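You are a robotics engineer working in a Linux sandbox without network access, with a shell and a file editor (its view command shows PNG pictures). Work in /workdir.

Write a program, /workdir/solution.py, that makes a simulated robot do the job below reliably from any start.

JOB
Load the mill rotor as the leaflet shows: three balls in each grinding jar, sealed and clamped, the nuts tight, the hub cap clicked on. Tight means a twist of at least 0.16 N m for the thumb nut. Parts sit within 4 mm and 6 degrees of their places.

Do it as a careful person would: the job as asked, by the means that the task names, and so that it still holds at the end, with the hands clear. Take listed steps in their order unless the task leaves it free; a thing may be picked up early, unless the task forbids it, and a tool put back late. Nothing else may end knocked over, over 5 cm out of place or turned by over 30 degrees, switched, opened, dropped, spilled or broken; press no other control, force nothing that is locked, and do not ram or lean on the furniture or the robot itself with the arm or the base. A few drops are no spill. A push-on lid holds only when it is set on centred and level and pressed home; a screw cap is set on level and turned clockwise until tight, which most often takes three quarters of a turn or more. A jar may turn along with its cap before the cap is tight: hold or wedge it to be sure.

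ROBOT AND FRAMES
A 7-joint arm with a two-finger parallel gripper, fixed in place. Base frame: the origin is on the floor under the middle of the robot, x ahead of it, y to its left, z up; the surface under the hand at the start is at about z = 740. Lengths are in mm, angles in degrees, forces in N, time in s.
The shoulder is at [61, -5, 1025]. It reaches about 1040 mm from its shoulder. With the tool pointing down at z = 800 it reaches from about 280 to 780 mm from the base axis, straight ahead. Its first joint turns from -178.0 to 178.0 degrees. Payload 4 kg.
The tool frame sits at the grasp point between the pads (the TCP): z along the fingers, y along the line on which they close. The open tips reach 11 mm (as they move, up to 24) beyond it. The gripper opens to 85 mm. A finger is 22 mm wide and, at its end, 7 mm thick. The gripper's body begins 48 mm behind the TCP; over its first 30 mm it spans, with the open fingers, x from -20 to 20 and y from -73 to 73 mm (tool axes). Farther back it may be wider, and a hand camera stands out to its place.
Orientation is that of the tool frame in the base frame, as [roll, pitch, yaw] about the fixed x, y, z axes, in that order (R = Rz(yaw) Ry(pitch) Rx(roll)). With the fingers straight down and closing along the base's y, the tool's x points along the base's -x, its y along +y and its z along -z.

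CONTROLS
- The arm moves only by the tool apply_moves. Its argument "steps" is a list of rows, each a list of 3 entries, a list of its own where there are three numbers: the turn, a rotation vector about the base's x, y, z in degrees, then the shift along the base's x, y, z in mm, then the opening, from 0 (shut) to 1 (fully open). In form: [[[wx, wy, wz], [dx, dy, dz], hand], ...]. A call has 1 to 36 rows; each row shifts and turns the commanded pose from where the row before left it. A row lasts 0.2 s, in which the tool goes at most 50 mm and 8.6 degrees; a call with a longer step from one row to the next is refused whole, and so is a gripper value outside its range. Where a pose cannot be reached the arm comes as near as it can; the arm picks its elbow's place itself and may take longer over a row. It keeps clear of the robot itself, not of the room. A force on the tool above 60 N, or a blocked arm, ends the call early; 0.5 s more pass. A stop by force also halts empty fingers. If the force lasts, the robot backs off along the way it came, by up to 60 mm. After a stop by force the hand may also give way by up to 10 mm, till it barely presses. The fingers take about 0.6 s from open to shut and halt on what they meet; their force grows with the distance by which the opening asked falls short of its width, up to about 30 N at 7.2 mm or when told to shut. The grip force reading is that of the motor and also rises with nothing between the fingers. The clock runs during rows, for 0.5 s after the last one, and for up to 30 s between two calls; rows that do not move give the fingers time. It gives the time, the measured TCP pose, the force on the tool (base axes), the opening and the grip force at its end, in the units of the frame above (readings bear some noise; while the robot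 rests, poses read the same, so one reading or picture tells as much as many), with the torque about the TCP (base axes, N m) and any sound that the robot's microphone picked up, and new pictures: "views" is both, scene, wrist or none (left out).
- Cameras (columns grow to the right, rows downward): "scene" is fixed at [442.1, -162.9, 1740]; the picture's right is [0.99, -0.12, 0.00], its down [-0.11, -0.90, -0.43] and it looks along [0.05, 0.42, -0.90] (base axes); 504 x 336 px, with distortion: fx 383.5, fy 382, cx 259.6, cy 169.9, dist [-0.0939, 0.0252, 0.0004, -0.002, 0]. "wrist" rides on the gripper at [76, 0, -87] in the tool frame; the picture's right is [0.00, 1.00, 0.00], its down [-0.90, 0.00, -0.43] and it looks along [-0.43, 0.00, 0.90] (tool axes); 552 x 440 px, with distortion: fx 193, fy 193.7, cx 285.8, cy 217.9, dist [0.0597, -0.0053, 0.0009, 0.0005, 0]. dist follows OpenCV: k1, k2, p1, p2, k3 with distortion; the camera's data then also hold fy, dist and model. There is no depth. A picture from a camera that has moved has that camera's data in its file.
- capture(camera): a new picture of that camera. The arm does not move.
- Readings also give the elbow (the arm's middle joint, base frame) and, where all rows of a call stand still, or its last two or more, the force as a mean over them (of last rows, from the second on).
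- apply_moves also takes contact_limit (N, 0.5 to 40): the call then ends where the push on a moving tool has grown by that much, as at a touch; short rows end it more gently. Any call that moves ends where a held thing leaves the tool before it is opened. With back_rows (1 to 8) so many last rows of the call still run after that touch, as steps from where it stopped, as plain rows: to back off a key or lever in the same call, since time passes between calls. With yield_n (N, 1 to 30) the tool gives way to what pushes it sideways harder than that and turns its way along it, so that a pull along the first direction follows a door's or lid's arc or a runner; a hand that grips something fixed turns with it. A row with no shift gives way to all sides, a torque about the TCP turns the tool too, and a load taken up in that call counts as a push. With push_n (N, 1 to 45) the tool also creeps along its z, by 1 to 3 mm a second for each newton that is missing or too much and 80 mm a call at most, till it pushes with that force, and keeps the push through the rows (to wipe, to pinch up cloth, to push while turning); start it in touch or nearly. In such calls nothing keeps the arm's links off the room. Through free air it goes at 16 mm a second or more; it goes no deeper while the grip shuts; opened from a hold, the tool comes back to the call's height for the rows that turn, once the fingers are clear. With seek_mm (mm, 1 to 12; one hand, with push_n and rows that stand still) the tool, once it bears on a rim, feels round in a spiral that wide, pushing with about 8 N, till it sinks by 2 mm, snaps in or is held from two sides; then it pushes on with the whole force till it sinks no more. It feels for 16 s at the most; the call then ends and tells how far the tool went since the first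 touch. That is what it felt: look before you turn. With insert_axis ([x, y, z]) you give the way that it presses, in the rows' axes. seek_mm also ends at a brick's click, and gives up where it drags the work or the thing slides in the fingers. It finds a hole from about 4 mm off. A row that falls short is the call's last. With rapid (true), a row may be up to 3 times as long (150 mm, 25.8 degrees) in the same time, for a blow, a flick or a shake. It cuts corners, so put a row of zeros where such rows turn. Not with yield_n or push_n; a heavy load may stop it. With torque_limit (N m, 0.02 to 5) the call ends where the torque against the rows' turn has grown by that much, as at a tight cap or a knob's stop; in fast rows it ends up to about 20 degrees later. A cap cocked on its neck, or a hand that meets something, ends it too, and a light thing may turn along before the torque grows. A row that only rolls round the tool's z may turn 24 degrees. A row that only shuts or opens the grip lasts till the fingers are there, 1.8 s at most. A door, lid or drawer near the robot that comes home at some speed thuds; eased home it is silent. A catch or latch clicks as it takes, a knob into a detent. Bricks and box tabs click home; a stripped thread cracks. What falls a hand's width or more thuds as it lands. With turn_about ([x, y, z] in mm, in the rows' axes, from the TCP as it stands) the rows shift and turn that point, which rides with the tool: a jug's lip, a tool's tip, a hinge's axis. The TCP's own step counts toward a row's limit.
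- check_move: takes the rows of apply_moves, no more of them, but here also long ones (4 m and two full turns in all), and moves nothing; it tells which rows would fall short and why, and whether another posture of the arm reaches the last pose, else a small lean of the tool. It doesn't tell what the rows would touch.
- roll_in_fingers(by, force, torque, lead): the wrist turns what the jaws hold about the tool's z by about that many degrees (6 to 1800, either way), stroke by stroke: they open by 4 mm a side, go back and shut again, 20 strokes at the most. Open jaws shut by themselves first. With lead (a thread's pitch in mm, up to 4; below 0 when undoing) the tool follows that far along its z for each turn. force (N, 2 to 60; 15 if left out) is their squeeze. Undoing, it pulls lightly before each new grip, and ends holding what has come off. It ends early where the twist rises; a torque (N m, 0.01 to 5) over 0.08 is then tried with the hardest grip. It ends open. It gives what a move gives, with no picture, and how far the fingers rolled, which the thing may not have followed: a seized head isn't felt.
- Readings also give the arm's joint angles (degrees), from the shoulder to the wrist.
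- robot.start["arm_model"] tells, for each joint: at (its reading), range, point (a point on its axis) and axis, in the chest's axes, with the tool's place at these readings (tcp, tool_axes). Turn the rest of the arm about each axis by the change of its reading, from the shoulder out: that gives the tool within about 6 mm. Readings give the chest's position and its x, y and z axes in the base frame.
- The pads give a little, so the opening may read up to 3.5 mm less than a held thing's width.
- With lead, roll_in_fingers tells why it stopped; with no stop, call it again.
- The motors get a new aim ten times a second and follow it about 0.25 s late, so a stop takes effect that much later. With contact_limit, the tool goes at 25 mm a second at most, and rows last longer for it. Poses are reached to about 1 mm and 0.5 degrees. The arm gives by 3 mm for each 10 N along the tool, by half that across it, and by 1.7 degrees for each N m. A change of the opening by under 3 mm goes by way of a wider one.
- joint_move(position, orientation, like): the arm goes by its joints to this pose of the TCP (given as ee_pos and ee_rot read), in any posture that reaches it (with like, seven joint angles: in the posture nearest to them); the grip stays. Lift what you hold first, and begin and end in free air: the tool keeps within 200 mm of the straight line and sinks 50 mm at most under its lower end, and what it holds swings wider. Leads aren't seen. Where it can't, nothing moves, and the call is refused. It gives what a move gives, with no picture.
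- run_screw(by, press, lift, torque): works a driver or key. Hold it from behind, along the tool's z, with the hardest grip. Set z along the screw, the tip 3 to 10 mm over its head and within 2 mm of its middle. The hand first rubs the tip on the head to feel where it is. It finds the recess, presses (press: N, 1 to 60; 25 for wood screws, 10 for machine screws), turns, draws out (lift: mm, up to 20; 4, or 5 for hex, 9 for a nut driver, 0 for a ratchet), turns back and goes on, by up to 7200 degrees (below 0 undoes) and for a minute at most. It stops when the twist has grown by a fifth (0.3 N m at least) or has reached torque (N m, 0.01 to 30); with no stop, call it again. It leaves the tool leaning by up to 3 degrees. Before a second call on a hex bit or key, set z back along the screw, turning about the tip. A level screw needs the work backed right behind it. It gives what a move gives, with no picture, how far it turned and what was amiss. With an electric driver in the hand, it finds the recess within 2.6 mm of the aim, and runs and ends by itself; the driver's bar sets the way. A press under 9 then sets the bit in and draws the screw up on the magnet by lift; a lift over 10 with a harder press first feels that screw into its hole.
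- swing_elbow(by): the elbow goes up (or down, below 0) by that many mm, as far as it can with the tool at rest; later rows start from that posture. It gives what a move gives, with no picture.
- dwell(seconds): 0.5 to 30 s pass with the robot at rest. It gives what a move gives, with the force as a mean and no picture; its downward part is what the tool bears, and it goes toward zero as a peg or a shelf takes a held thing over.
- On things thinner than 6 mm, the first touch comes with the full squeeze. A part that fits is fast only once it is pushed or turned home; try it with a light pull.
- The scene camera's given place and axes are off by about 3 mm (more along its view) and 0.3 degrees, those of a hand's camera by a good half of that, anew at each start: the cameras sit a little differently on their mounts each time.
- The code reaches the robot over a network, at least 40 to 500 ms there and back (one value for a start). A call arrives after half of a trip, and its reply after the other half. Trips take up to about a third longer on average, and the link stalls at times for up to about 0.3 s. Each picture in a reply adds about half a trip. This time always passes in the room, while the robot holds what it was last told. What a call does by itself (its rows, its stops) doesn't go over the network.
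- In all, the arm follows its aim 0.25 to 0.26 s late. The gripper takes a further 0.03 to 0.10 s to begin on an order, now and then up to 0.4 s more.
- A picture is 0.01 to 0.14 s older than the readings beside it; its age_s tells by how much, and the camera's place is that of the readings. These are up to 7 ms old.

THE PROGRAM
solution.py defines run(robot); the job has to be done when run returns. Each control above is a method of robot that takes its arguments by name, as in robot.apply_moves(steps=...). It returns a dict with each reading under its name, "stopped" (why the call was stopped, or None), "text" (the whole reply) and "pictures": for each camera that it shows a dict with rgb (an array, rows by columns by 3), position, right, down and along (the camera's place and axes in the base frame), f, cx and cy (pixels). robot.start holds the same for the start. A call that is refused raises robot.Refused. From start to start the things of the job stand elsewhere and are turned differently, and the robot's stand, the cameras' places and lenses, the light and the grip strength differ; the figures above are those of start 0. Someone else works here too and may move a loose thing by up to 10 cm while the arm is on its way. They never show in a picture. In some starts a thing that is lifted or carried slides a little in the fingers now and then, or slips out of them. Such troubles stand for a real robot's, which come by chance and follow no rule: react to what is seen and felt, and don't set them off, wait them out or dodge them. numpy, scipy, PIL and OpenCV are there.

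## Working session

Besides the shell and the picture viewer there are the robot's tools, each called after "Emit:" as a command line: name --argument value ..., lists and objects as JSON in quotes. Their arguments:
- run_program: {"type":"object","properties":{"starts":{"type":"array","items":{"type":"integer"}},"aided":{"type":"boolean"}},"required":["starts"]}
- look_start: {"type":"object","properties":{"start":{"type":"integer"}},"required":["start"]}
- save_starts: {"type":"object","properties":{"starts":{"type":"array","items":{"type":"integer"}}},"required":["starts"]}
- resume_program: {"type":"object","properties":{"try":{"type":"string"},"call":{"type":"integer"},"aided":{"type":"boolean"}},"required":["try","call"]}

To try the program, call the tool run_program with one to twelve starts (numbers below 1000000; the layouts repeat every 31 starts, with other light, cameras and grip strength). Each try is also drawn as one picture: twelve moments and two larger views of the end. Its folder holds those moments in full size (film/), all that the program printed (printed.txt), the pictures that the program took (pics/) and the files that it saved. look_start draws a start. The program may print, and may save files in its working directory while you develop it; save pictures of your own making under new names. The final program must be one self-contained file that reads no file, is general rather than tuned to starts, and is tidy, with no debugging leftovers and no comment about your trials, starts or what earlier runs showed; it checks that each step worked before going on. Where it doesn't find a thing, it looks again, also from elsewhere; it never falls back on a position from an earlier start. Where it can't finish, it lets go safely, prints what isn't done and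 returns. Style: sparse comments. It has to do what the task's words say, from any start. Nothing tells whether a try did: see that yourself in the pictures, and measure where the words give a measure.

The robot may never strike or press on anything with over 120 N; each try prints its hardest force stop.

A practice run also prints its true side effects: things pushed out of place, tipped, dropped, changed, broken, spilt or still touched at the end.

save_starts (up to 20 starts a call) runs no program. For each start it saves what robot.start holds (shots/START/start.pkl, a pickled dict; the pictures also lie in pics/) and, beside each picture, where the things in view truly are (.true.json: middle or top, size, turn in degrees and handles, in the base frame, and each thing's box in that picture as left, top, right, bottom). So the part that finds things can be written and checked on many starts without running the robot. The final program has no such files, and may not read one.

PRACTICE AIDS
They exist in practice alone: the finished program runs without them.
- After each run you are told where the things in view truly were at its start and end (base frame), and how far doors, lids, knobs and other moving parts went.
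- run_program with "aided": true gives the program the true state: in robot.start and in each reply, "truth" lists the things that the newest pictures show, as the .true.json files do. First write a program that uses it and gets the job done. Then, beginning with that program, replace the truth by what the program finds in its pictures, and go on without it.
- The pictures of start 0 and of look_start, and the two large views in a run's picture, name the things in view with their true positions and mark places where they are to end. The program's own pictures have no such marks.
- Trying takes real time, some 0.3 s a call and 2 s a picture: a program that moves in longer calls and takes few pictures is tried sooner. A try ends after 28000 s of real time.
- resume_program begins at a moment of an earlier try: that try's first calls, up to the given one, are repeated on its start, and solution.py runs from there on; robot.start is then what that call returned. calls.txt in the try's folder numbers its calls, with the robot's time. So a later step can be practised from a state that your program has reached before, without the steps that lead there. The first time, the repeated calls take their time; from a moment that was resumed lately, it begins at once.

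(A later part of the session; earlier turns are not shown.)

Emit:
run_program --starts '[62,63,64,65,66,67,68,69,70,71]'

```text
start 62: the program ran to its end; ended at 1065 s after 456 calls; force stops 0; side effects: none; picture: runs/036_start62/film.png
truly, at the start (base frame, mm): mill rotor middle [604.0, 254.0, 798.0], turned -45.0 degrees; grinding jar middle [502.0, 368.0, 767.0], turned -32.0 degrees; grinding ball middle [396.0, 170.0, 748.0], turned 114.0 degrees; seal ring middle [318.0, 293.0, 758.0], turned 45.0 degrees; grinding jar lid middle [427.0, 421.0, 751.0], turned 151.0 degrees; clamp bar middle [773.0, 158.0, 746.0], turned -42.0 degrees; grinding jar middle [476.0, 488.0, 767.0], turned 153.0 degrees; grinding ball middle [275.0, 240.0, 748.0], turned -86.0 degrees; grinding ball middle [375.0, 124.0, 748.0], turned 78.0 degrees; seal ring middle [376.0, 236.0, 758.0], turned 45.0 degrees; grinding jar lid middle [429.0, 299.0, 751.0], turned -60.0 degrees; clamp bar middle [835.0, 127.0, 746.0], turned -39.0 degrees; hub cap middle [536.0, -2.0, 749.0], turned -54.0 degrees; thumb nut middle [668.0, 29.0, 748.0], turned -119.0 degrees; thumb nut middle [571.0, 54.0, 748.0], turned 30.0 degrees; thumb nut middle [641.0, 93.0, 748.0], turned -141.0 degrees
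truly, at the end (base frame, mm): mill rotor middle [604.0, 254.0, 798.0], turned -45.0 degrees; grinding jar middle [563.0, 295.0, 791.0], turned -34.0 degrees; seal ring middle [646.0, 215.0, 810.0], turned 47.0 degrees; grinding jar lid middle [562.0, 294.0, 824.0], turned 143.0 degrees; clamp bar middle [646.0, 214.0, 841.0], turned -45.0 degrees; grinding jar middle [645.0, 214.0, 791.0], turned 145.0 degrees; seal ring middle [563.0, 295.0, 810.0], turned 45.0 degrees; grinding jar lid middle [644.0, 213.0, 824.0], turned -58.0 degrees; clamp bar middle [562.0, 295.0, 841.0], turned -45.0 degrees; hub cap middle [604.0, 254.0, 789.0], turned -59.0 degrees; thumb nut middle [615.0, 183.0, 856.0], turned -19.0 degrees; thumb nut middle [532.0, 264.0, 856.0], turned 72.0 degrees; thumb nut middle [675.0, 244.0, 856.0], turned -116.0 degrees; thumb nut middle [593.0, 325.0, 856.0], turned -12.0 degrees; leaflet middle [765.0, 414.0, 873.0], turned -45.0 degrees; ball rest middle [472.0, 122.0, 744.0], turned -45.0 degrees
Trying again: the jar has shifted in the fingers
Trying again: the lid is not where it was seen
The rotor is loaded.

start 63: the program ran to its end; ended at 1338 s after 521 calls; force stops 0; side effects: none; picture: runs/036_start63/film.png
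truly, at the start (base frame, mm): mill rotor middle [695.0, 294.0, 798.0], turned -43.0 degrees; grinding jar middle [583.0, 480.0, 767.0], turned -45.0 degrees; grinding ball middle [395.0, 251.0, 748.0], turned 132.0 degrees; grinding ball middle [344.0, 292.0, 748.0], turned -14.0 degrees; seal ring middle [377.0, 368.0, 758.0], turned 41.0 degrees; grinding jar lid middle [541.0, 407.0, 751.0], turned 34.0 degrees; clamp bar middle [840.0, 235.0, 746.0], turned -44.0 degrees; grinding jar middle [553.0, 564.0, 767.0], turned 141.0 degrees; grinding ball middle [559.0, 339.0, 748.0], turned -52.0 degrees; grinding ball middle [458.0, 239.0, 748.0], turned -116.0 degrees; grinding ball middle [630.0, 136.0, 748.0], turned 92.0 degrees; seal ring middle [431.0, 306.0, 758.0], turned 41.0 degrees; grinding jar lid middle [445.0, 441.0, 751.0], turned 54.0 degrees; clamp bar middle [879.0, 191.0, 746.0], turned -28.0 degrees; hub cap middle [788.0, 84.0, 749.0], turned -106.0 degrees; thumb nut middle [768.0, 152.0, 748.0], turned -18.0 degrees
truly, at the end (base frame, mm): mill rotor middle [695.0, 295.0, 798.0], turned -43.0 degrees; grinding jar middle [738.0, 254.0, 791.0], turned 9.0 degrees; grinding jar lid middle [738.0, 255.0, 824.0], turned 35.0 degrees; clamp bar middle [737.0, 255.0, 841.0], turned -43.0 degrees; grinding jar middle [652.0, 335.0, 791.0], turned 126.0 degrees; seal ring middle [652.0, 335.0, 810.0], turned 41.0 degrees; grinding jar lid middle [653.0, 335.0, 824.0], turned 57.0 degrees; clamp bar middle [652.0, 333.0, 841.0], turned -43.0 degrees; hub cap middle [695.0, 295.0, 789.0], turned -100.0 degrees; thumb nut middle [682.0, 366.0, 856.0], turned -5.0 degrees; thumb nut middle [766.0, 286.0, 856.0], turned 78.0 degrees; thumb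 nut middle [623.0, 303.0, 856.0], turned -133.0 degrees; thumb nut middle [707.0, 223.0, 856.0], turned 124.0 degrees; leaflet middle [836.0, 485.0, 873.0], turned -45.0 degrees; ball rest middle [543.0, 192.0, 744.0], turned -45.0 degrees; seal rest middle [404.0, 337.0, 750.0], turned -49.0 degrees
The rotor is loaded.

start 64: the program ran to its end; ended at 1130 s after 459 calls; force stops 0; side effects: none; picture: runs/036_start64/film.png
truly, at the start (base frame, mm): mill rotor middle [664.0, 195.0, 798.0], turned -42.0 degrees; grinding jar middle [590.0, 332.0, 767.0], turned -134.0 degrees; grinding ball middle [572.0, -6.0, 756.0], turned -111.0 degrees; grinding ball middle [685.0, -62.0, 748.0], turned 16.0 degrees; grinding ball middle [671.0, -115.0, 748.0], turned 17.0 degrees; seal ring middle [364.0, 227.0, 758.0], turned 59.0 degrees; grinding jar lid middle [520.0, 277.0, 751.0], turned -46.0 degrees; clamp bar middle [733.0, 48.0, 746.0], turned -65.0 degrees; grinding jar middle [542.0, 384.0, 767.0], turned -44.0 degrees; grinding ball middle [295.0, 195.0, 748.0], turned 61.0 degrees; grinding ball middle [472.0, 382.0, 748.0], turned -139.0 degrees; grinding ball middle [805.0, 125.0, 748.0], turned 103.0 degrees; seal ring middle [435.0, 185.0, 758.0], turned 59.0 degrees; grinding jar lid middle [441.0, 320.0, 751.0], turned 37.0 degrees; clamp bar middle [839.0, 24.0, 746.0], turned 126.0 degrees; hub cap middle [452.0, 46.0, 749.0], turned -129.0 degrees
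truly, at the end (base frame, mm): mill rotor middle [664.0, 195.0, 798.0], turned -42.0 degrees; grinding jar middle [707.0, 156.0, 791.0], turned -153.0 degrees; seal ring middle [707.0, 156.0, 810.0], turned 60.0 degrees; grinding jar lid middle [622.0, 232.0, 824.0], turned -45.0 degrees; clamp bar middle [706.0, 155.0, 841.0], turned -43.0 degrees; grinding jar middle [621.0, 233.0, 791.0], turned -119.0 degrees; seal ring middle [622.0, 233.0, 810.0], turned 60.0 degrees; grinding jar lid middle [707.0, 156.0, 824.0], turned 35.0 degrees; clamp bar middle [621.0, 234.0, 841.0], turned 137.0 degrees; hub cap middle [664.0, 195.0, 789.0], turned -128.0 degrees; thumb nut middle [678.0, 124.0, 856.0], turned -79.0 degrees; thumb nut middle [650.0, 266.0, 856.0], turned -91.0 degrees; thumb nut middle [736.0, 188.0, 856.0], turned -77.0 degrees; thumb nut middle [592.0, 202.0, 856.0], turned -3.0 degrees; leaflet middle [836.0, 343.0, 873.0], turned -45.0 degrees; ball rest middle [547.0, 53.0, 744.0], turned -48.0 degrees
Trying again: stopped in row 8: the held thing left the tool; the commanded pose is now the measured one
The rotor is loaded.

start 65: the program ran to its end; ended at 1089 s after 420 calls; force stops 0; side effects: none; picture: runs/036_start65/film.png
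truly, at the start (base frame, mm): mill rotor middle [522.0, 312.0, 798.0], turned -45.0 degrees; grinding jar middle [475.0, 498.0, 767.0], turned -65.0 degrees; grinding ball middle [562.0, 146.0, 748.0], turned -160.0 degrees; grinding ball middle [528.0, -48.0, 748.0], turned -143.0 degrees; grinding ball middle [501.0, 153.0, 748.0], turned 49.0 degrees; seal ring middle [249.0, 361.0, 758.0], turned 43.0 degrees; grinding jar lid middle [390.0, 416.0, 751.0], turned 65.0 degrees; clamp bar middle [675.0, 227.0, 746.0], turned -14.0 degrees; grinding jar middle [423.0, 587.0, 767.0], turned 51.0 degrees; grinding ball middle [256.0, 260.0, 748.0], turned 96.0 degrees; grinding ball middle [184.0, 333.0, 748.0], turned 1.0 degrees; grinding ball middle [212.0, 300.0, 748.0], turned 15.0 degrees; seal ring middle [305.0, 301.0, 758.0], turned 43.0 degrees; grinding jar lid middle [319.0, 461.0, 751.0], turned -121.0 degrees; clamp bar middle [722.0, 156.0, 746.0], turned -46.0 degrees; hub cap middle [602.0, 111.0, 749.0], turned 6.0 degrees
truly, at the end (base frame, mm): mill rotor middle [522.0, 312.0, 798.0], turned -45.0 degrees; grinding jar middle [564.0, 271.0, 791.0], turned -57.0 degrees; grinding jar lid middle [481.0, 354.0, 824.0], turned 64.0 degrees; clamp bar middle [563.0, 272.0, 841.0], turned -45.0 degrees; grinding jar middle [481.0, 353.0, 791.0], turned 60.0 degrees; grinding jar lid middle [564.0, 270.0, 824.0], turned -123.0 degrees; clamp bar middle [481.0, 353.0, 841.0], turned -45.0 degrees; hub cap middle [522.0, 312.0, 789.0], turned 4.0 degrees; thumb nut middle [511.0, 384.0, 856.0], turned -88.0 degrees; thumb nut middle [533.0, 241.0, 856.0], turned 148.0 degrees; thumb nut middle [451.0, 323.0, 856.0], turned -80.0 degrees; thumb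 nut middle [593.0, 302.0, 856.0], turned 107.0 degrees; leaflet middle [694.0, 485.0, 873.0], turned -45.0 degrees; ball rest middle [402.0, 192.0, 744.0], turned -45.0 degrees; seal rest middle [277.0, 331.0, 750.0], turned -47.0 degrees; large crucible middle [759.0, 119.0, 760.0], turned 45.0 degrees
Trying again: the jar is not where it was seen
The rotor is loaded.

start 66: the program ran to its end; ended at 1110 s after 461 calls; force stops 0; side effects: none; picture: runs/036_start66/film.png
truly, at the start (base frame, mm): mill rotor middle [627.0, 349.0, 798.0], turned -47.0 degrees; grinding jar middle [527.0, 520.0, 767.0], turned 34.0 degrees; grinding ball middle [304.0, 328.0, 748.0], turned 138.0 degrees; grinding ball middle [561.0, 193.0, 756.0], turned -21.0 degrees; grinding ball middle [539.0, 105.0, 748.0], turned -128.0 degrees; seal ring middle [336.0, 421.0, 758.0], turned 37.0 degrees; grinding jar lid middle [468.0, 413.0, 751.0], turned 42.0 degrees; clamp bar middle [786.0, 237.0, 746.0], turned -46.0 degrees; grinding jar middle [414.0, 482.0, 767.0], turned -145.0 degrees; grinding ball middle [697.0, 213.0, 748.0], turned -116.0 degrees; grinding ball middle [429.0, 293.0, 748.0], turned 164.0 degrees; grinding ball middle [507.0, 122.0, 748.0], turned 24.0 degrees; seal ring middle [385.0, 356.0, 758.0], turned 37.0 degrees; grinding jar lid middle [455.0, 604.0, 751.0], turned 109.0 degrees; clamp bar middle [863.0, 216.0, 746.0], turned -45.0 degrees; hub cap middle [665.0, 173.0, 749.0], turned 146.0 degrees
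truly, at the end (base frame, mm): mill rotor middle [626.0, 349.0, 798.0], turned -46.0 degrees; grinding jar middle [666.0, 307.0, 791.0], turned 11.0 degrees; seal ring middle [587.0, 391.0, 810.0], turned 37.0 degrees; grinding jar lid middle [666.0, 305.0, 824.0], turned 44.0 degrees; clamp bar middle [666.0, 306.0, 841.0], turned -47.0 degrees; grinding jar middle [587.0, 391.0, 791.0], turned -147.0 degrees; seal ring middle [666.0, 308.0, 810.0], turned 36.0 degrees; grinding jar lid middle [587.0, 391.0, 824.0], turned 109.0 degrees; clamp bar middle [587.0, 391.0, 841.0], turned -46.0 degrees; hub cap middle [626.0, 349.0, 789.0], turned 147.0 degrees; thumb nut middle [635.0, 277.0, 856.0], turned -149.0 degrees; thumb nut middle [698.0, 336.0, 856.0], turned 8.0 degrees; thumb nut middle [555.0, 361.0, 856.0], turned 113.0 degrees; thumb nut middle [618.0, 420.0, 856.0], turned 157.0 degrees; leaflet middle [783.0, 534.0, 873.0], turned -45.0 degrees; ball rest middle [508.0, 228.0, 744.0], turned -45.0 degrees
The rotor is loaded.

start 67: the program ran to its end; ended at 973 s after 419 calls; force stops 0; side effects: none; picture: runs/036_start67/film.png
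truly, at the start (base frame, mm): mill rotor middle [592.0, -178.0, 798.0], turned -134.0 degrees; grinding jar middle [559.0, 123.0, 767.0], turned 41.0 degrees; grinding ball middle [381.0, -203.0, 748.0], turned -125.0 degrees; grinding ball middle [432.0, -222.0, 748.0], turned 15.0 degrees; grinding ball middle [516.0, 58.0, 748.0], turned 168.0 degrees; seal ring middle [660.0, 115.0, 758.0], turned -45.0 degrees; grinding jar lid middle [689.0, -30.0, 751.0], turned -39.0 degrees; clamp bar middle [498.0, -277.0, 746.0], turned -143.0 degrees; grinding jar middle [728.0, 39.0, 767.0], turned -48.0 degrees; grinding ball middle [641.0, 12.0, 748.0], turned 46.0 degrees; grinding ball middle [546.0, -21.0, 748.0], turned -86.0 degrees; grinding ball middle [496.0, -92.0, 756.0], turned -72.0 degrees; seal ring middle [602.0, 57.0, 758.0], turned -45.0 degrees; grinding jar lid middle [775.0, -63.0, 751.0], turned -14.0 degrees; clamp bar middle [434.0, -329.0, 746.0], turned -139.0 degrees; hub cap middle [356.0, -175.0, 749.0], turned -134.0 degrees
truly, at the end (base frame, mm): mill rotor middle [593.0, -178.0, 798.0], turned -134.0 degrees; grinding jar middle [552.0, -221.0, 791.0], turned 47.0 degrees; seal ring middle [631.0, -138.0, 810.0], turned -52.0 degrees; grinding jar lid middle [552.0, -222.0, 824.0], turned -40.0 degrees; clamp bar middle [632.0, -137.0, 841.0], turned -134.0 degrees; grinding jar middle [632.0, -137.0, 791.0], turned -54.0 degrees; seal ring middle [551.0, -220.0, 810.0], turned -95.0 degrees; grinding jar lid middle [632.0, -137.0, 824.0], turned -13.0 degrees; clamp bar middle [553.0, -220.0, 841.0], turned -134.0 degrees; hub cap middle [593.0, -178.0, 789.0], turned -133.0 degrees; thumb nut middle [583.0, -250.0, 856.0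], turned 101.0 degrees; thumb nut middle [602.0, -107.0, 856.0], turned -65.0 degrees; thumb nut middle [664.0, -166.0, 856.0], turned 30.0 degrees; thumb nut middle [521.0, -190.0, 856.0], turned 92.0 degrees; leaflet middle [738.0, -348.0, 873.0], turned -135.0 degrees; ball rest middle [456.0, -79.0, 744.0], turned -130.0 degrees
The rotor is loaded.

start 68: the program ran to its end; ended at 1090 s after 442 calls; force stops 0; side effects: none; picture: runs/036_start68/film.png
truly, at the start (base frame, mm): mill rotor middle [616.0, 217.0, 798.0], turned -42.0 degrees; grinding jar middle [535.0, 349.0, 767.0], turned 36.0 degrees; grinding ball middle [580.0, 39.0, 748.0], turned 47.0 degrees; grinding ball middle [544.0, -23.0, 748.0], turned -31.0 degrees; grinding ball middle [342.0, 315.0, 748.0], turned 87.0 degrees; seal ring middle [299.0, 249.0, 758.0], turned 47.0 degrees; grinding jar lid middle [480.0, 291.0, 751.0], turned 45.0 degrees; clamp bar middle [730.0, 90.0, 746.0], turned 98.0 degrees; grinding jar middle [443.0, 389.0, 767.0], turned 92.0 degrees; grinding ball middle [598.0, 382.0, 748.0], turned -142.0 degrees; grinding ball middle [640.0, -112.0, 748.0], turned -66.0 degrees; grinding ball middle [422.0, 226.0, 748.0], turned -91.0 degrees; seal ring middle [359.0, 193.0, 758.0], turned 47.0 degrees; grinding jar lid middle [568.0, 552.0, 751.0], turned 73.0 degrees; clamp bar middle [828.0, 142.0, 746.0], turned 60.0 degrees; hub cap middle [443.0, 172.0, 749.0], turned -8.0 degrees
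truly, at the end (base frame, mm): mill rotor middle [616.0, 217.0, 798.0], turned -43.0 degrees; grinding jar middle [659.0, 178.0, 791.0], turned 46.0 degrees; seal ring middle [575.0, 258.0, 810.0], turned 43.0 degrees; grinding jar lid middle [659.0, 178.0, 824.0], turned 47.0 degrees; clamp bar middle [659.0, 179.0, 841.0], turned 138.0 degrees; grinding jar middle [574.0, 257.0, 791.0], turned 99.0 degrees; seal ring middle [660.0, 179.0, 810.0], turned 44.0 degrees; grinding jar lid middle [575.0, 256.0, 824.0], turned 72.0 degrees; clamp bar middle [573.0, 256.0, 841.0], turned 138.0 degrees; hub cap middle [616.0, 217.0, 789.0], turned -8.0 degrees; thumb nut middle [688.0, 210.0, 856.0], turned -131.0 degrees; thumb nut middle [544.0, 225.0, 856.0], turned 10.0 degrees; thumb nut middle [630.0, 146.0, 856.0], turned -164.0 degrees; thumb nut middle [602.0, 288.0, 856.0], turned -48.0 degrees; leaflet middle [800.0, 379.0, 873.0], turned -45.0 degrees; ball rest middle [508.0, 86.0, 744.0], turned -45.0 degrees
The rotor is loaded.

start 69: the program ran to its end; ended at 1264 s after 543 calls; force stops 0; side effects: none; picture: runs/036_start69/film.png
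truly, at the start (base frame, mm): mill rotor middle [654.0, 249.0, 798.0], turned -45.0 degrees; grinding jar middle [548.0, 396.0, 767.0], turned 39.0 degrees; grinding ball middle [365.0, 245.0, 748.0], turned 52.0 degrees; grinding ball middle [731.0, -18.0, 748.0], turned -120.0 degrees; grinding ball middle [710.0, 38.0, 748.0], turned 78.0 degrees; seal ring middle [384.0, 318.0, 758.0], turned 48.0 degrees; grinding jar lid middle [513.0, 313.0, 751.0], turned 47.0 degrees; clamp bar middle [810.0, 156.0, 746.0], turned -9.0 degrees; grinding jar middle [569.0, 477.0, 767.0], turned 44.0 degrees; grinding ball middle [326.0, 272.0, 748.0], turned 52.0 degrees; grinding ball middle [479.0, 363.0, 748.0], turned -39.0 degrees; grinding ball middle [441.0, 150.0, 748.0], turned 101.0 degrees; seal ring middle [446.0, 264.0, 758.0], turned 48.0 degrees; grinding jar lid middle [435.0, 415.0, 751.0], turned -125.0 degrees; clamp bar middle [869.0, 97.0, 746.0], turned -52.0 degrees; hub cap middle [414.0, 189.0, 749.0], turned 51.0 degrees
truly, at the end (base frame, mm): mill rotor middle [654.0, 249.0, 798.0], turned -45.0 degrees; grinding jar middle [613.0, 291.0, 791.0], turned 38.0 degrees; seal ring middle [613.0, 291.0, 810.0], turned 40.0 degrees; grinding jar lid middle [614.0, 290.0, 824.0], turned 45.0 degrees; clamp bar middle [695.0, 209.0, 841.0], turned -45.0 degrees; grinding jar middle [695.0, 209.0, 791.0], turned -2.0 degrees; seal ring middle [696.0, 209.0, 810.0], turned 43.0 degrees; grinding jar lid middle [696.0, 208.0, 824.0], turned -125.0 degrees; clamp bar middle [614.0, 290.0, 841.0], turned -45.0 degrees; hub cap middle [654.0, 249.0, 789.0], turned 51.0 degrees; thumb nut middle [582.0, 259.0, 856.0], turned -152.0 degrees; thumb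 nut middle [643.0, 320.0, 856.0], turned -66.0 degrees; thumb nut middle [725.0, 239.0, 856.0], turned -17.0 degrees; thumb nut middle [665.0, 177.0, 856.0], turned 160.0 degrees; leaflet middle [843.0, 418.0, 873.0], turned -47.0 degrees; ball rest middle [543.0, 122.0, 744.0], turned -45.0 degrees
Trying again: stopped in row 8: the held thing left the tool; the commanded pose is now the measured one
Trying again: stopped in row 7: the held thing left the tool; the commanded pose is now the measured one
The rotor is loaded.

start 70: the program ran to its end; ended at 987 s after 423 calls; force stops 0; side effects: none; picture: runs/036_start70/film.png
truly, at the start (base frame, mm): mill rotor middle [629.0, 271.0, 798.0], turned -46.0 degrees; grinding jar middle [532.0, 411.0, 767.0], turned 48.0 degrees; grinding ball middle [565.0, 457.0, 748.0], turned -122.0 degrees; grinding ball middle [441.0, 236.0, 748.0], turned 148.0 degrees; grinding ball middle [684.0, 99.0, 748.0], turned -180.0 degrees; seal ring middle [331.0, 332.0, 758.0], turned 57.0 degrees; grinding jar lid middle [475.0, 347.0, 751.0], turned 39.0 degrees; clamp bar middle [810.0, 192.0, 746.0], turned -54.0 degrees; grinding jar middle [484.0, 499.0, 767.0], turned -172.0 degrees; grinding ball middle [400.0, 194.0, 748.0], turned 64.0 degrees; grinding ball middle [668.0, -20.0, 748.0], turned -131.0 degrees; grinding ball middle [511.0, 197.0, 756.0], turned 113.0 degrees; seal ring middle [400.0, 287.0, 758.0], turned 57.0 degrees; grinding jar lid middle [412.0, 418.0, 751.0], turned 130.0 degrees; clamp bar middle [853.0, 144.0, 746.0], turned -39.0 degrees; hub cap middle [563.0, 57.0, 749.0], turned -173.0 degrees
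truly, at the end (base frame, mm): mill rotor middle [629.0, 271.0, 798.0], turned -46.0 degrees; grinding jar middle [589.0, 313.0, 791.0], turned 55.0 degrees; grinding jar lid middle [589.0, 315.0, 824.0], turned 41.0 degrees; clamp bar middle [670.0, 230.0, 841.0], turned -46.0 degrees; grinding jar middle [670.0, 230.0, 791.0], turned 175.0 degrees; seal ring middle [589.0, 314.0, 810.0], turned 63.0 degrees; grinding jar lid middle [670.0, 230.0, 824.0], turned 130.0 degrees; clamp bar middle [589.0, 314.0, 841.0], turned -46.0 degrees; hub cap middle [629.0, 271.0, 789.0], turned -175.0 degrees; thumb nut middle [700.0, 259.0, 856.0], turned -139.0 degrees; thumb nut middle [619.0, 343.0, 856.0], turned 158.0 degrees; thumb nut middle [557.0, 283.0, 856.0], turned 93.0 degrees; thumb nut middle [638.0, 199.0, 856.0], turned 89.0 degrees; leaflet middle [800.0, 449.0, 873.0], turned -45.0 degrees; ball rest middle [508.0, 157.0, 744.0], turned -45.0 degrees; seal rest middle [365.0, 309.0, 750.0], turned -33.0 degrees
The rotor is loaded.

start 71: the program ran to its end; ended at 1072 s after 469 calls; force stops 0; side effects: none; picture: runs/036_start71/film.png
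truly, at the start (base frame, mm): mill rotor middle [663.0, 242.0, 798.0], turned -45.0 degrees; grinding jar middle [375.0, 206.0, 767.0], turned -144.0 degrees; grinding ball middle [649.0, 72.0, 748.0], turned 169.0 degrees; grinding ball middle [707.0, -57.0, 748.0], turned -133.0 degrees; grinding ball middle [602.0, 103.0, 756.0], turned 128.0 degrees; seal ring middle [380.0, 306.0, 758.0], turned 45.0 degrees; grinding jar lid middle [488.0, 311.0, 751.0], turned -150.0 degrees; clamp bar middle [776.0, 109.0, 746.0], turned 140.0 degrees; grinding jar middle [587.0, 414.0, 767.0], turned 102.0 degrees; grinding ball middle [731.0, 20.0, 748.0], turned -124.0 degrees; grinding ball middle [625.0, 45.0, 748.0], turned 131.0 degrees; grinding ball middle [531.0, 354.0, 748.0], turned -147.0 degrees; seal ring middle [438.0, 248.0, 758.0], turned 45.0 degrees; grinding jar lid middle [496.0, 452.0, 751.0], turned 150.0 degrees; clamp bar middle [884.0, 128.0, 746.0], turned -52.0 degrees; hub cap middle [598.0, -12.0, 749.0], turned -51.0 degrees
truly, at the end (base frame, mm): mill rotor middle [663.0, 242.0, 798.0], turned -45.0 degrees; grinding jar middle [622.0, 284.0, 791.0], turned -141.0 degrees; seal ring middle [706.0, 201.0, 810.0], turned 44.0 degrees; grinding jar lid middle [623.0, 284.0, 824.0], turned -150.0 degrees; clamp bar middle [705.0, 201.0, 841.0], turned 135.0 degrees; grinding jar middle [705.0, 201.0, 791.0], turned 98.0 degrees; seal ring middle [620.0, 283.0, 810.0], turned 42.0 degrees; grinding jar lid middle [706.0, 201.0, 824.0], turned 151.0 degrees; clamp bar middle [623.0, 282.0, 841.0], turned -45.0 degrees; hub cap middle [663.0, 242.0, 789.0], turned -48.0 degrees; thumb nut middle [673.0, 171.0, 856.0], turned -58.0 degrees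; thumb nut middle [653.0, 314.0, 856.0], turned 132.0 degrees; thumb nut middle [734.0, 231.0, 856.0], turned 26.0 degrees; leaflet middle [817.0, 410.0, 873.0], turned -44.0 degrees; ball rest middle [543.0, 122.0, 744.0], turned -45.0 degrees; seal rest middle [409.0, 277.0, 750.0], turned -45.0 degrees
The rotor is loaded.
```

```bash
cd /workdir/dev; python3 st.py 036 | cut -c1-150; for s in 62 63 64 65 66 67 68 69 70 71; do f=../runs/036_start$s/log.txt; echo "$s snap:$(grep -c 'insert hub cap.*snap' $f) rings:$(grep -c 'verify seal ring' $f) twist:$(grep -B3 'verify thumb nut' $f | awk '/^twist/{t=$2" @"$3} /^verify/{printf "%s ", t}') balls:$(grep spots $f | sed 's/spots //; s/, /,/g' | tr '\n' ' ')"; done | cut -c1-200
```

```text
036_start62 seal ring [0.14, -1.95, 11.1] seek [-0.36  0.55 -0.1 ] stopped in row 2: it sank and bears again, or
036_start68 seal ring [0.63, -0.46, 10.3] seek [ 2.03  2.84 -4.8 ] None
036_start70 seal ring [0.97, -1.25, 10.9] seek [ 0.97 -1.15 -0.2 ] stopped in row 2: it sank and bears again, or
036_start70 lid [0.05, 1.36, 4.0] seek [ 1.45  2.86 -0.2 ] None
036_start70 clamp bar [-0.19, 0.78, 19.89] seek [-0.39  0.08 -0.31] None
036_start71 seal ring [0.16, -0.25, 3.29] seek [ 2.16 -0.35  2.19] None
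036_start71 seal ring [-0.74, 0.17, 5.51] seek [-2.14 -1.53 -0.09] stopped in row 2: it sank and bears again, or
insert hub cap 10 lat rms/max 0.61 1.65 z [-3.19 -0.77  0.15  0.31  0.4 ]
insert jar 20 lat rms/max 0.76 1.32 z [-0.5  -0.2   0.1   1.01  3.9 ]
insert seal ring 20 lat rms/max 0.97 1.96 z [-0.3  -0.11  0.1  10.36 11.1 ]
insert lid 20 lat rms/max 0.95 1.45 z [-0.3  -0.11  0.    0.11  4.  ]
insert clamp bar 20 lat rms/max 0.89 1.69 z [ 0.2   0.38  0.6   0.82 19.89]
insert nut 40 lat rms/max 0.46 1.1 z [-1.5  -0.82 -0.3   0.22  2.3 ]
verify hub cap 10 off [0.56 0.69 0.71 0.75] z -0.43 0.2 share [0.76 0.83 0.86 0.86 0.86]
verify jar 20 off [1.2  1.27 1.27 1.35] z -0.58 0.64 share [0.59 0.63 0.68 0.71 0.71]
verify seal ring 20 off [2.5  2.87 3.44 3.55] z -1.57 -0.34 share [0.46 0.51 0.53 0.53 0.54]
verify lid 20 off [1.82 1.85 2.09 2.18] z -0.41 1.24 share [0.74 0.75 0.78 0.81 0.81]
verify clamp bar 20 off [1.89 2.07 2.53 3.17] z -1.71 0.49 share [0.61 0.65 0.68 0.68 0.68]
verify thumb nut 40 off [0.93 1.03 1.18 1.21] z -0.21 0.41 share [0.53 0.61 0.61 0.63 0.65]
held hub cap 10 x [0.81 1.09 1.52] tilt [0.34 0.67 0.73] share [0.78 0.79 0.83 0.84]
held jar 21 x [1.24 1.39 6.74] tilt [0.71 0.8  1.32] share [0.41 0.65 0.65 0.67]
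held seal ring 20 x [0.73 0.96 1.  ] tilt [2.22 2.42 2.48] share [0.57 0.57 0.57 0.59]
held lid 20 x [0.96 1.05 1.06] tilt [1.57 1.89 1.98] share [0.36 0.42 0.45 0.49]
held clamp bar 20 x [0.7  0.9  1.23] tilt [1.66 1.88 2.74] share [0.51 0.55 0.58 0.6 ]
held thumb nut 40 x [0.6  0.63 1.1 ] tilt [1.26 1.59 1.76] share [0.5  0.61 0.62 0.62]
hover hub cap [0.53 0.57 0.71 0.72 0.76 0.76]
hover jar [0.   0.44 0.56 0.6  0.64 0.64]
hover ball [0.5  0.62 0.65 0.67 0.7  0.7 ]
hover seal ring [0.27 0.33 0.34 0.34 0.35 0.36]
hover lid [0.   0.53 0.54 0.66 0.74 0.77]
hover clamp bar [0.42 0.55 0.58 0.59 0.59 0.6 ]
hover thumb nut [0.67 0.82 0.84 0.86 0.86 0.88]
62 snap:1 rings:2 twist:0.43 @2190 0.32 @2179 0.27 @2178 0.29 @2155  balls:[0.96,0.83,0.61] [0.84,0.8,0.56,0.02] 
63 snap:1 rings:2 twist:0.27 @2160 0.41 @2172 0.43 @2166 0.27 @2182  balls:[0.64,0.62,0.59] [0.79,0.63,0.59] 
64 snap:1 rings:2 twist:0.26 @2163 0.43 @2230 0.26 @2171 0.29 @2156  balls:[0.73,0.65,0.56] [0.83,0.72,0.5,0.15] 
65 snap:1 rings:2 twist:0.26 @2169 0.35 @2184 0.26 @2160 0.26 @2168  balls:[0.71,0.65,0.63] [0.64,0.63,0.57] 
66 snap:1 rings:2 twist:0.27 @2179 0.41 @2171 0.26 @2179 0.34 @2182  balls:[0.71,0.62,0.49,0.14] [0.79,0.62,0.48] 
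67 snap:1 rings:2 twist:0.27 @2178 0.28 @2163 0.26 @2160 0.26 @2175  balls:[0.89,0.33,0.31] [0.79,0.68,0.12,0.06] [0.85,0.63,0.62] 
68 snap:1 rings:2 twist:0.26 @2256 0.29 @2191 0.29 @2164 0.26 @2261  balls:[0.91,0.89,0.69] [0.89,0.88,0.68] 
69 snap:1 rings:2 twist:0.26 @2185 0.29 @2295 0.27 @2184 0.37 @2173  balls:[0.73,0.7,0.66,0.09] [0.81,0.75,0.52] 
70 snap:1 rings:2 twist:0.57 @2192 0.29 @2162 0.35 @2158 0.25 @2162  balls:[0.87,0.67,0.63] [0.8,0.76,0.57,0.2] 
71 snap:1 rings:2 twist:0.28 @2186 0.38 @2256 0.32 @2184 0.26 @2274  balls:[0.75,0.75,0.65] [0.83,0.74,0.57] 
```

View /workdir/runs/036_start71/film.png

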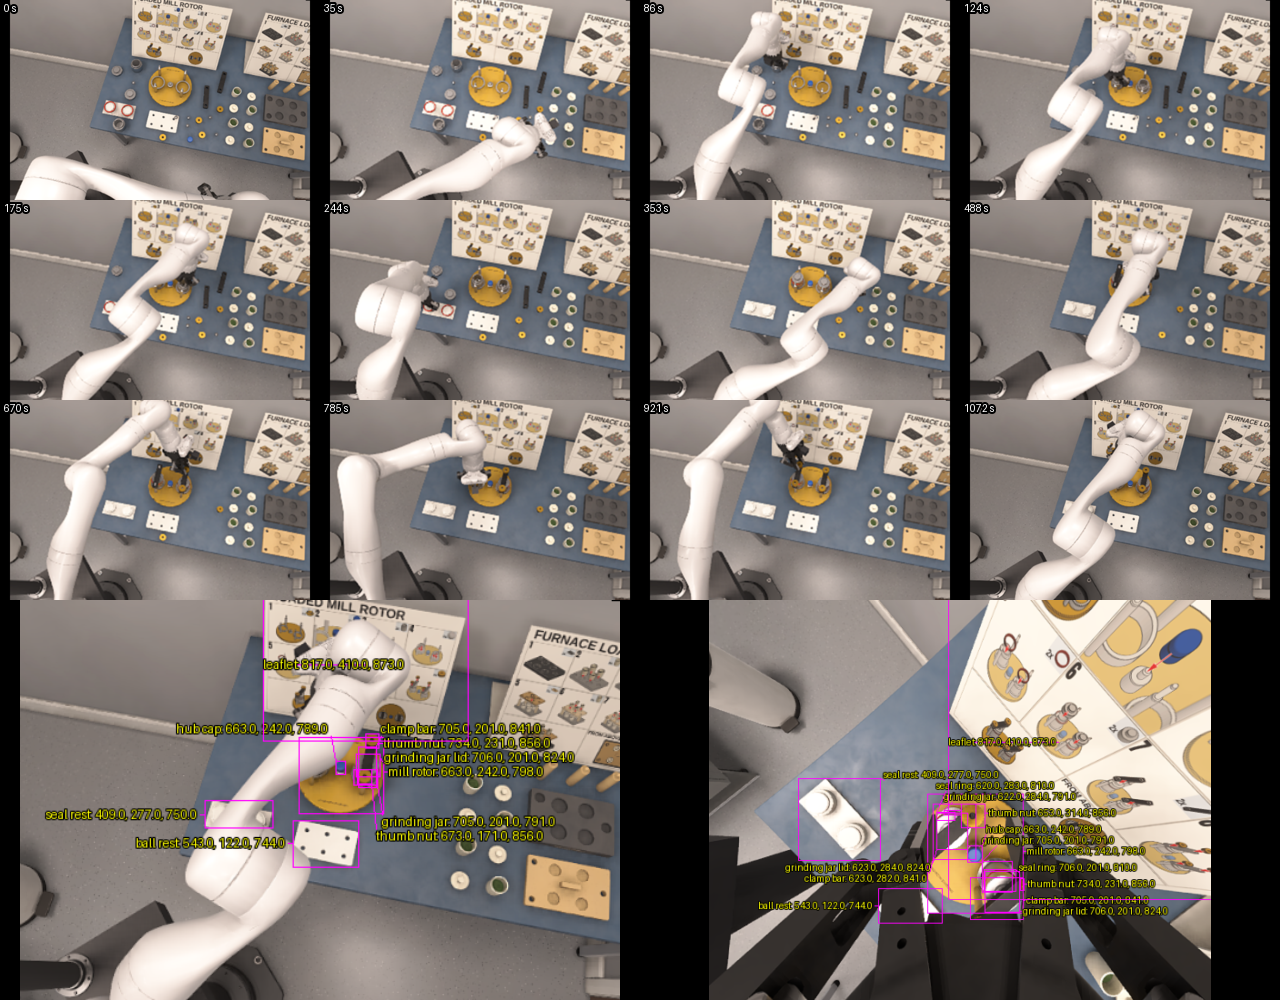

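```bash
cd /workdir/dev; ls; wc -l src/*; python3 st.py 036 | head -80
```

```text
M.pkl
balls.pkl
base0.py
bench_new.txt
bench_old.txt
build.py
drop.py
e1.py
e10.py
e11.py
e12.py
e13.py
e14.py
e15.py
e16.py
e17.py
e18.py
e19.py
e2.py
e20.py
e21.py
e22.py
e23.py
e24.py
e25.py
e3.py
e4.py
e5.py
e6.py
e7.py
e8.py
e9.py
ed.py
inj.sh
inject.py
lib.py
show.py
sm.sh
src
src_v1
src_v2
src_v3
src_v4
src_v5
src_v6
st.py
t1.py
t10.py
t11.py
t12.py
t13.py
t14.py
t15.py
t16.py
t17.py
t18.py
t19.py
t2.py
t20.py
t21.py
t22.py
t23.py
t24.py
t25.py
t26.py
t3.py
t30.py
t31.py
t32.py
t33.py
t34.py
t35.py
t36.py
t37.py
t38.py
t39.py
t4.py
t40.py
t41.py
t42.py
t43.py
t44.py
t45.py
t46.py
t47.py
t48.py
t49.py
t5.py
t50.py
t51.py
t52.py
t53.py
t54.py
t55.py
t6.py
t7.py
t8.py
t9.py
truth.py
vis0.py
   139 src/a_core.py
   133 src/a_parts.py
   144 src/b_view.py
   521 src/c_find.py
   147 src/d_arm.py
   222 src/e_plan.py
   632 src/f_job.py
    28 src/z_debug.py
  1966 total
036_start62 seal ring [0.14, -1.95, 11.1] seek [-0.36  0.55 -0.1 ] stopped in row 2: it sank and bears again, or
036_start68 seal ring [0.63, -0.46, 10.3] seek [ 2.03  2.84 -4.8 ] None
036_start70 seal ring [0.97, -1.25, 10.9] seek [ 0.97 -1.15 -0.2 ] stopped in row 2: it sank and bears again, or
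036_start70 lid [0.05, 1.36, 4.0] seek [ 1.45  2.86 -0.2 ] None
036_start70 clamp bar [-0.19, 0.78, 19.89] seek [-0.39  0.08 -0.31] None
036_start71 seal ring [0.16, -0.25, 3.29] seek [ 2.16 -0.35  2.19] None
036_start71 seal ring [-0.74, 0.17, 5.51] seek [-2.14 -1.53 -0.09] stopped in row 2: it sank and bears again, or
insert hub cap 10 lat rms/max 0.61 1.65 z [-3.19 -0.77  0.15  0.31  0.4 ]
insert jar 20 lat rms/max 0.76 1.32 z [-0.5  -0.2   0.1   1.01  3.9 ]
insert seal ring 20 lat rms/max 0.97 1.96 z [-0.3  -0.11  0.1  10.36 11.1 ]
insert lid 20 lat rms/max 0.95 1.45 z [-0.3  -0.11  0.    0.11  4.  ]
insert clamp bar 20 lat rms/max 0.89 1.69 z [ 0.2   0.38  0.6   0.82 19.89]
insert nut 40 lat rms/max 0.46 1.1 z [-1.5  -0.82 -0.3   0.22  2.3 ]
verify hub cap 10 off [0.56 0.69 0.71 0.75] z -0.43 0.2 share [0.76 0.83 0.86 0.86 0.86]
verify jar 20 off [1.2  1.27 1.27 1.35] z -0.58 0.64 share [0.59 0.63 0.68 0.71 0.71]
verify seal ring 20 off [2.5  2.87 3.44 3.55] z -1.57 -0.34 share [0.46 0.51 0.53 0.53 0.54]
verify lid 20 off [1.82 1.85 2.09 2.18] z -0.41 1.24 share [0.74 0.75 0.78 0.81 0.81]
verify clamp bar 20 off [1.89 2.07 2.53 3.17] z -1.71 0.49 share [0.61 0.65 0.68 0.68 0.68]
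verify thumb nut 40 off [0.93 1.03 1.18 1.21] z -0.21 0.41 share [0.53 0.61 0.61 0.63 0.65]
held hub cap 10 x [0.81 1.09 1.52] tilt [0.34 0.67 0.73] share [0.78 0.79 0.83 0.84]
held jar 21 x [1.24 1.39 6.74] tilt [0.71 0.8  1.32] share [0.41 0.65 0.65 0.67]
held seal ring 20 x [0.73 0.96 1.  ] tilt [2.22 2.42 2.48] share [0.57 0.57 0.57 0.59]
held lid 20 x [0.96 1.05 1.06] tilt [1.57 1.89 1.98] share [0.36 0.42 0.45 0.49]
held clamp bar 20 x [0.7  0.9  1.23] tilt [1.66 1.88 2.74] share [0.51 0.55 0.58 0.6 ]
held thumb nut 40 x [0.6  0.63 1.1 ] tilt [1.26 1.59 1.76] share [0.5  0.61 0.62 0.62]
hover hub cap [0.53 0.57 0.71 0.72 0.76 0.76]
hover jar [0.   0.44 0.56 0.6  0.64 0.64]
hover ball [0.5  0.62 0.65 0.67 0.7  0.7 ]
hover seal ring [0.27 0.33 0.34 0.34 0.35 0.36]
hover lid [0.   0.53 0.54 0.66 0.74 0.77]
hover clamp bar [0.42 0.55 0.58 0.59 0.59 0.6 ]
hover thumb nut [0.67 0.82 0.84 0.86 0.86 0.88]
```

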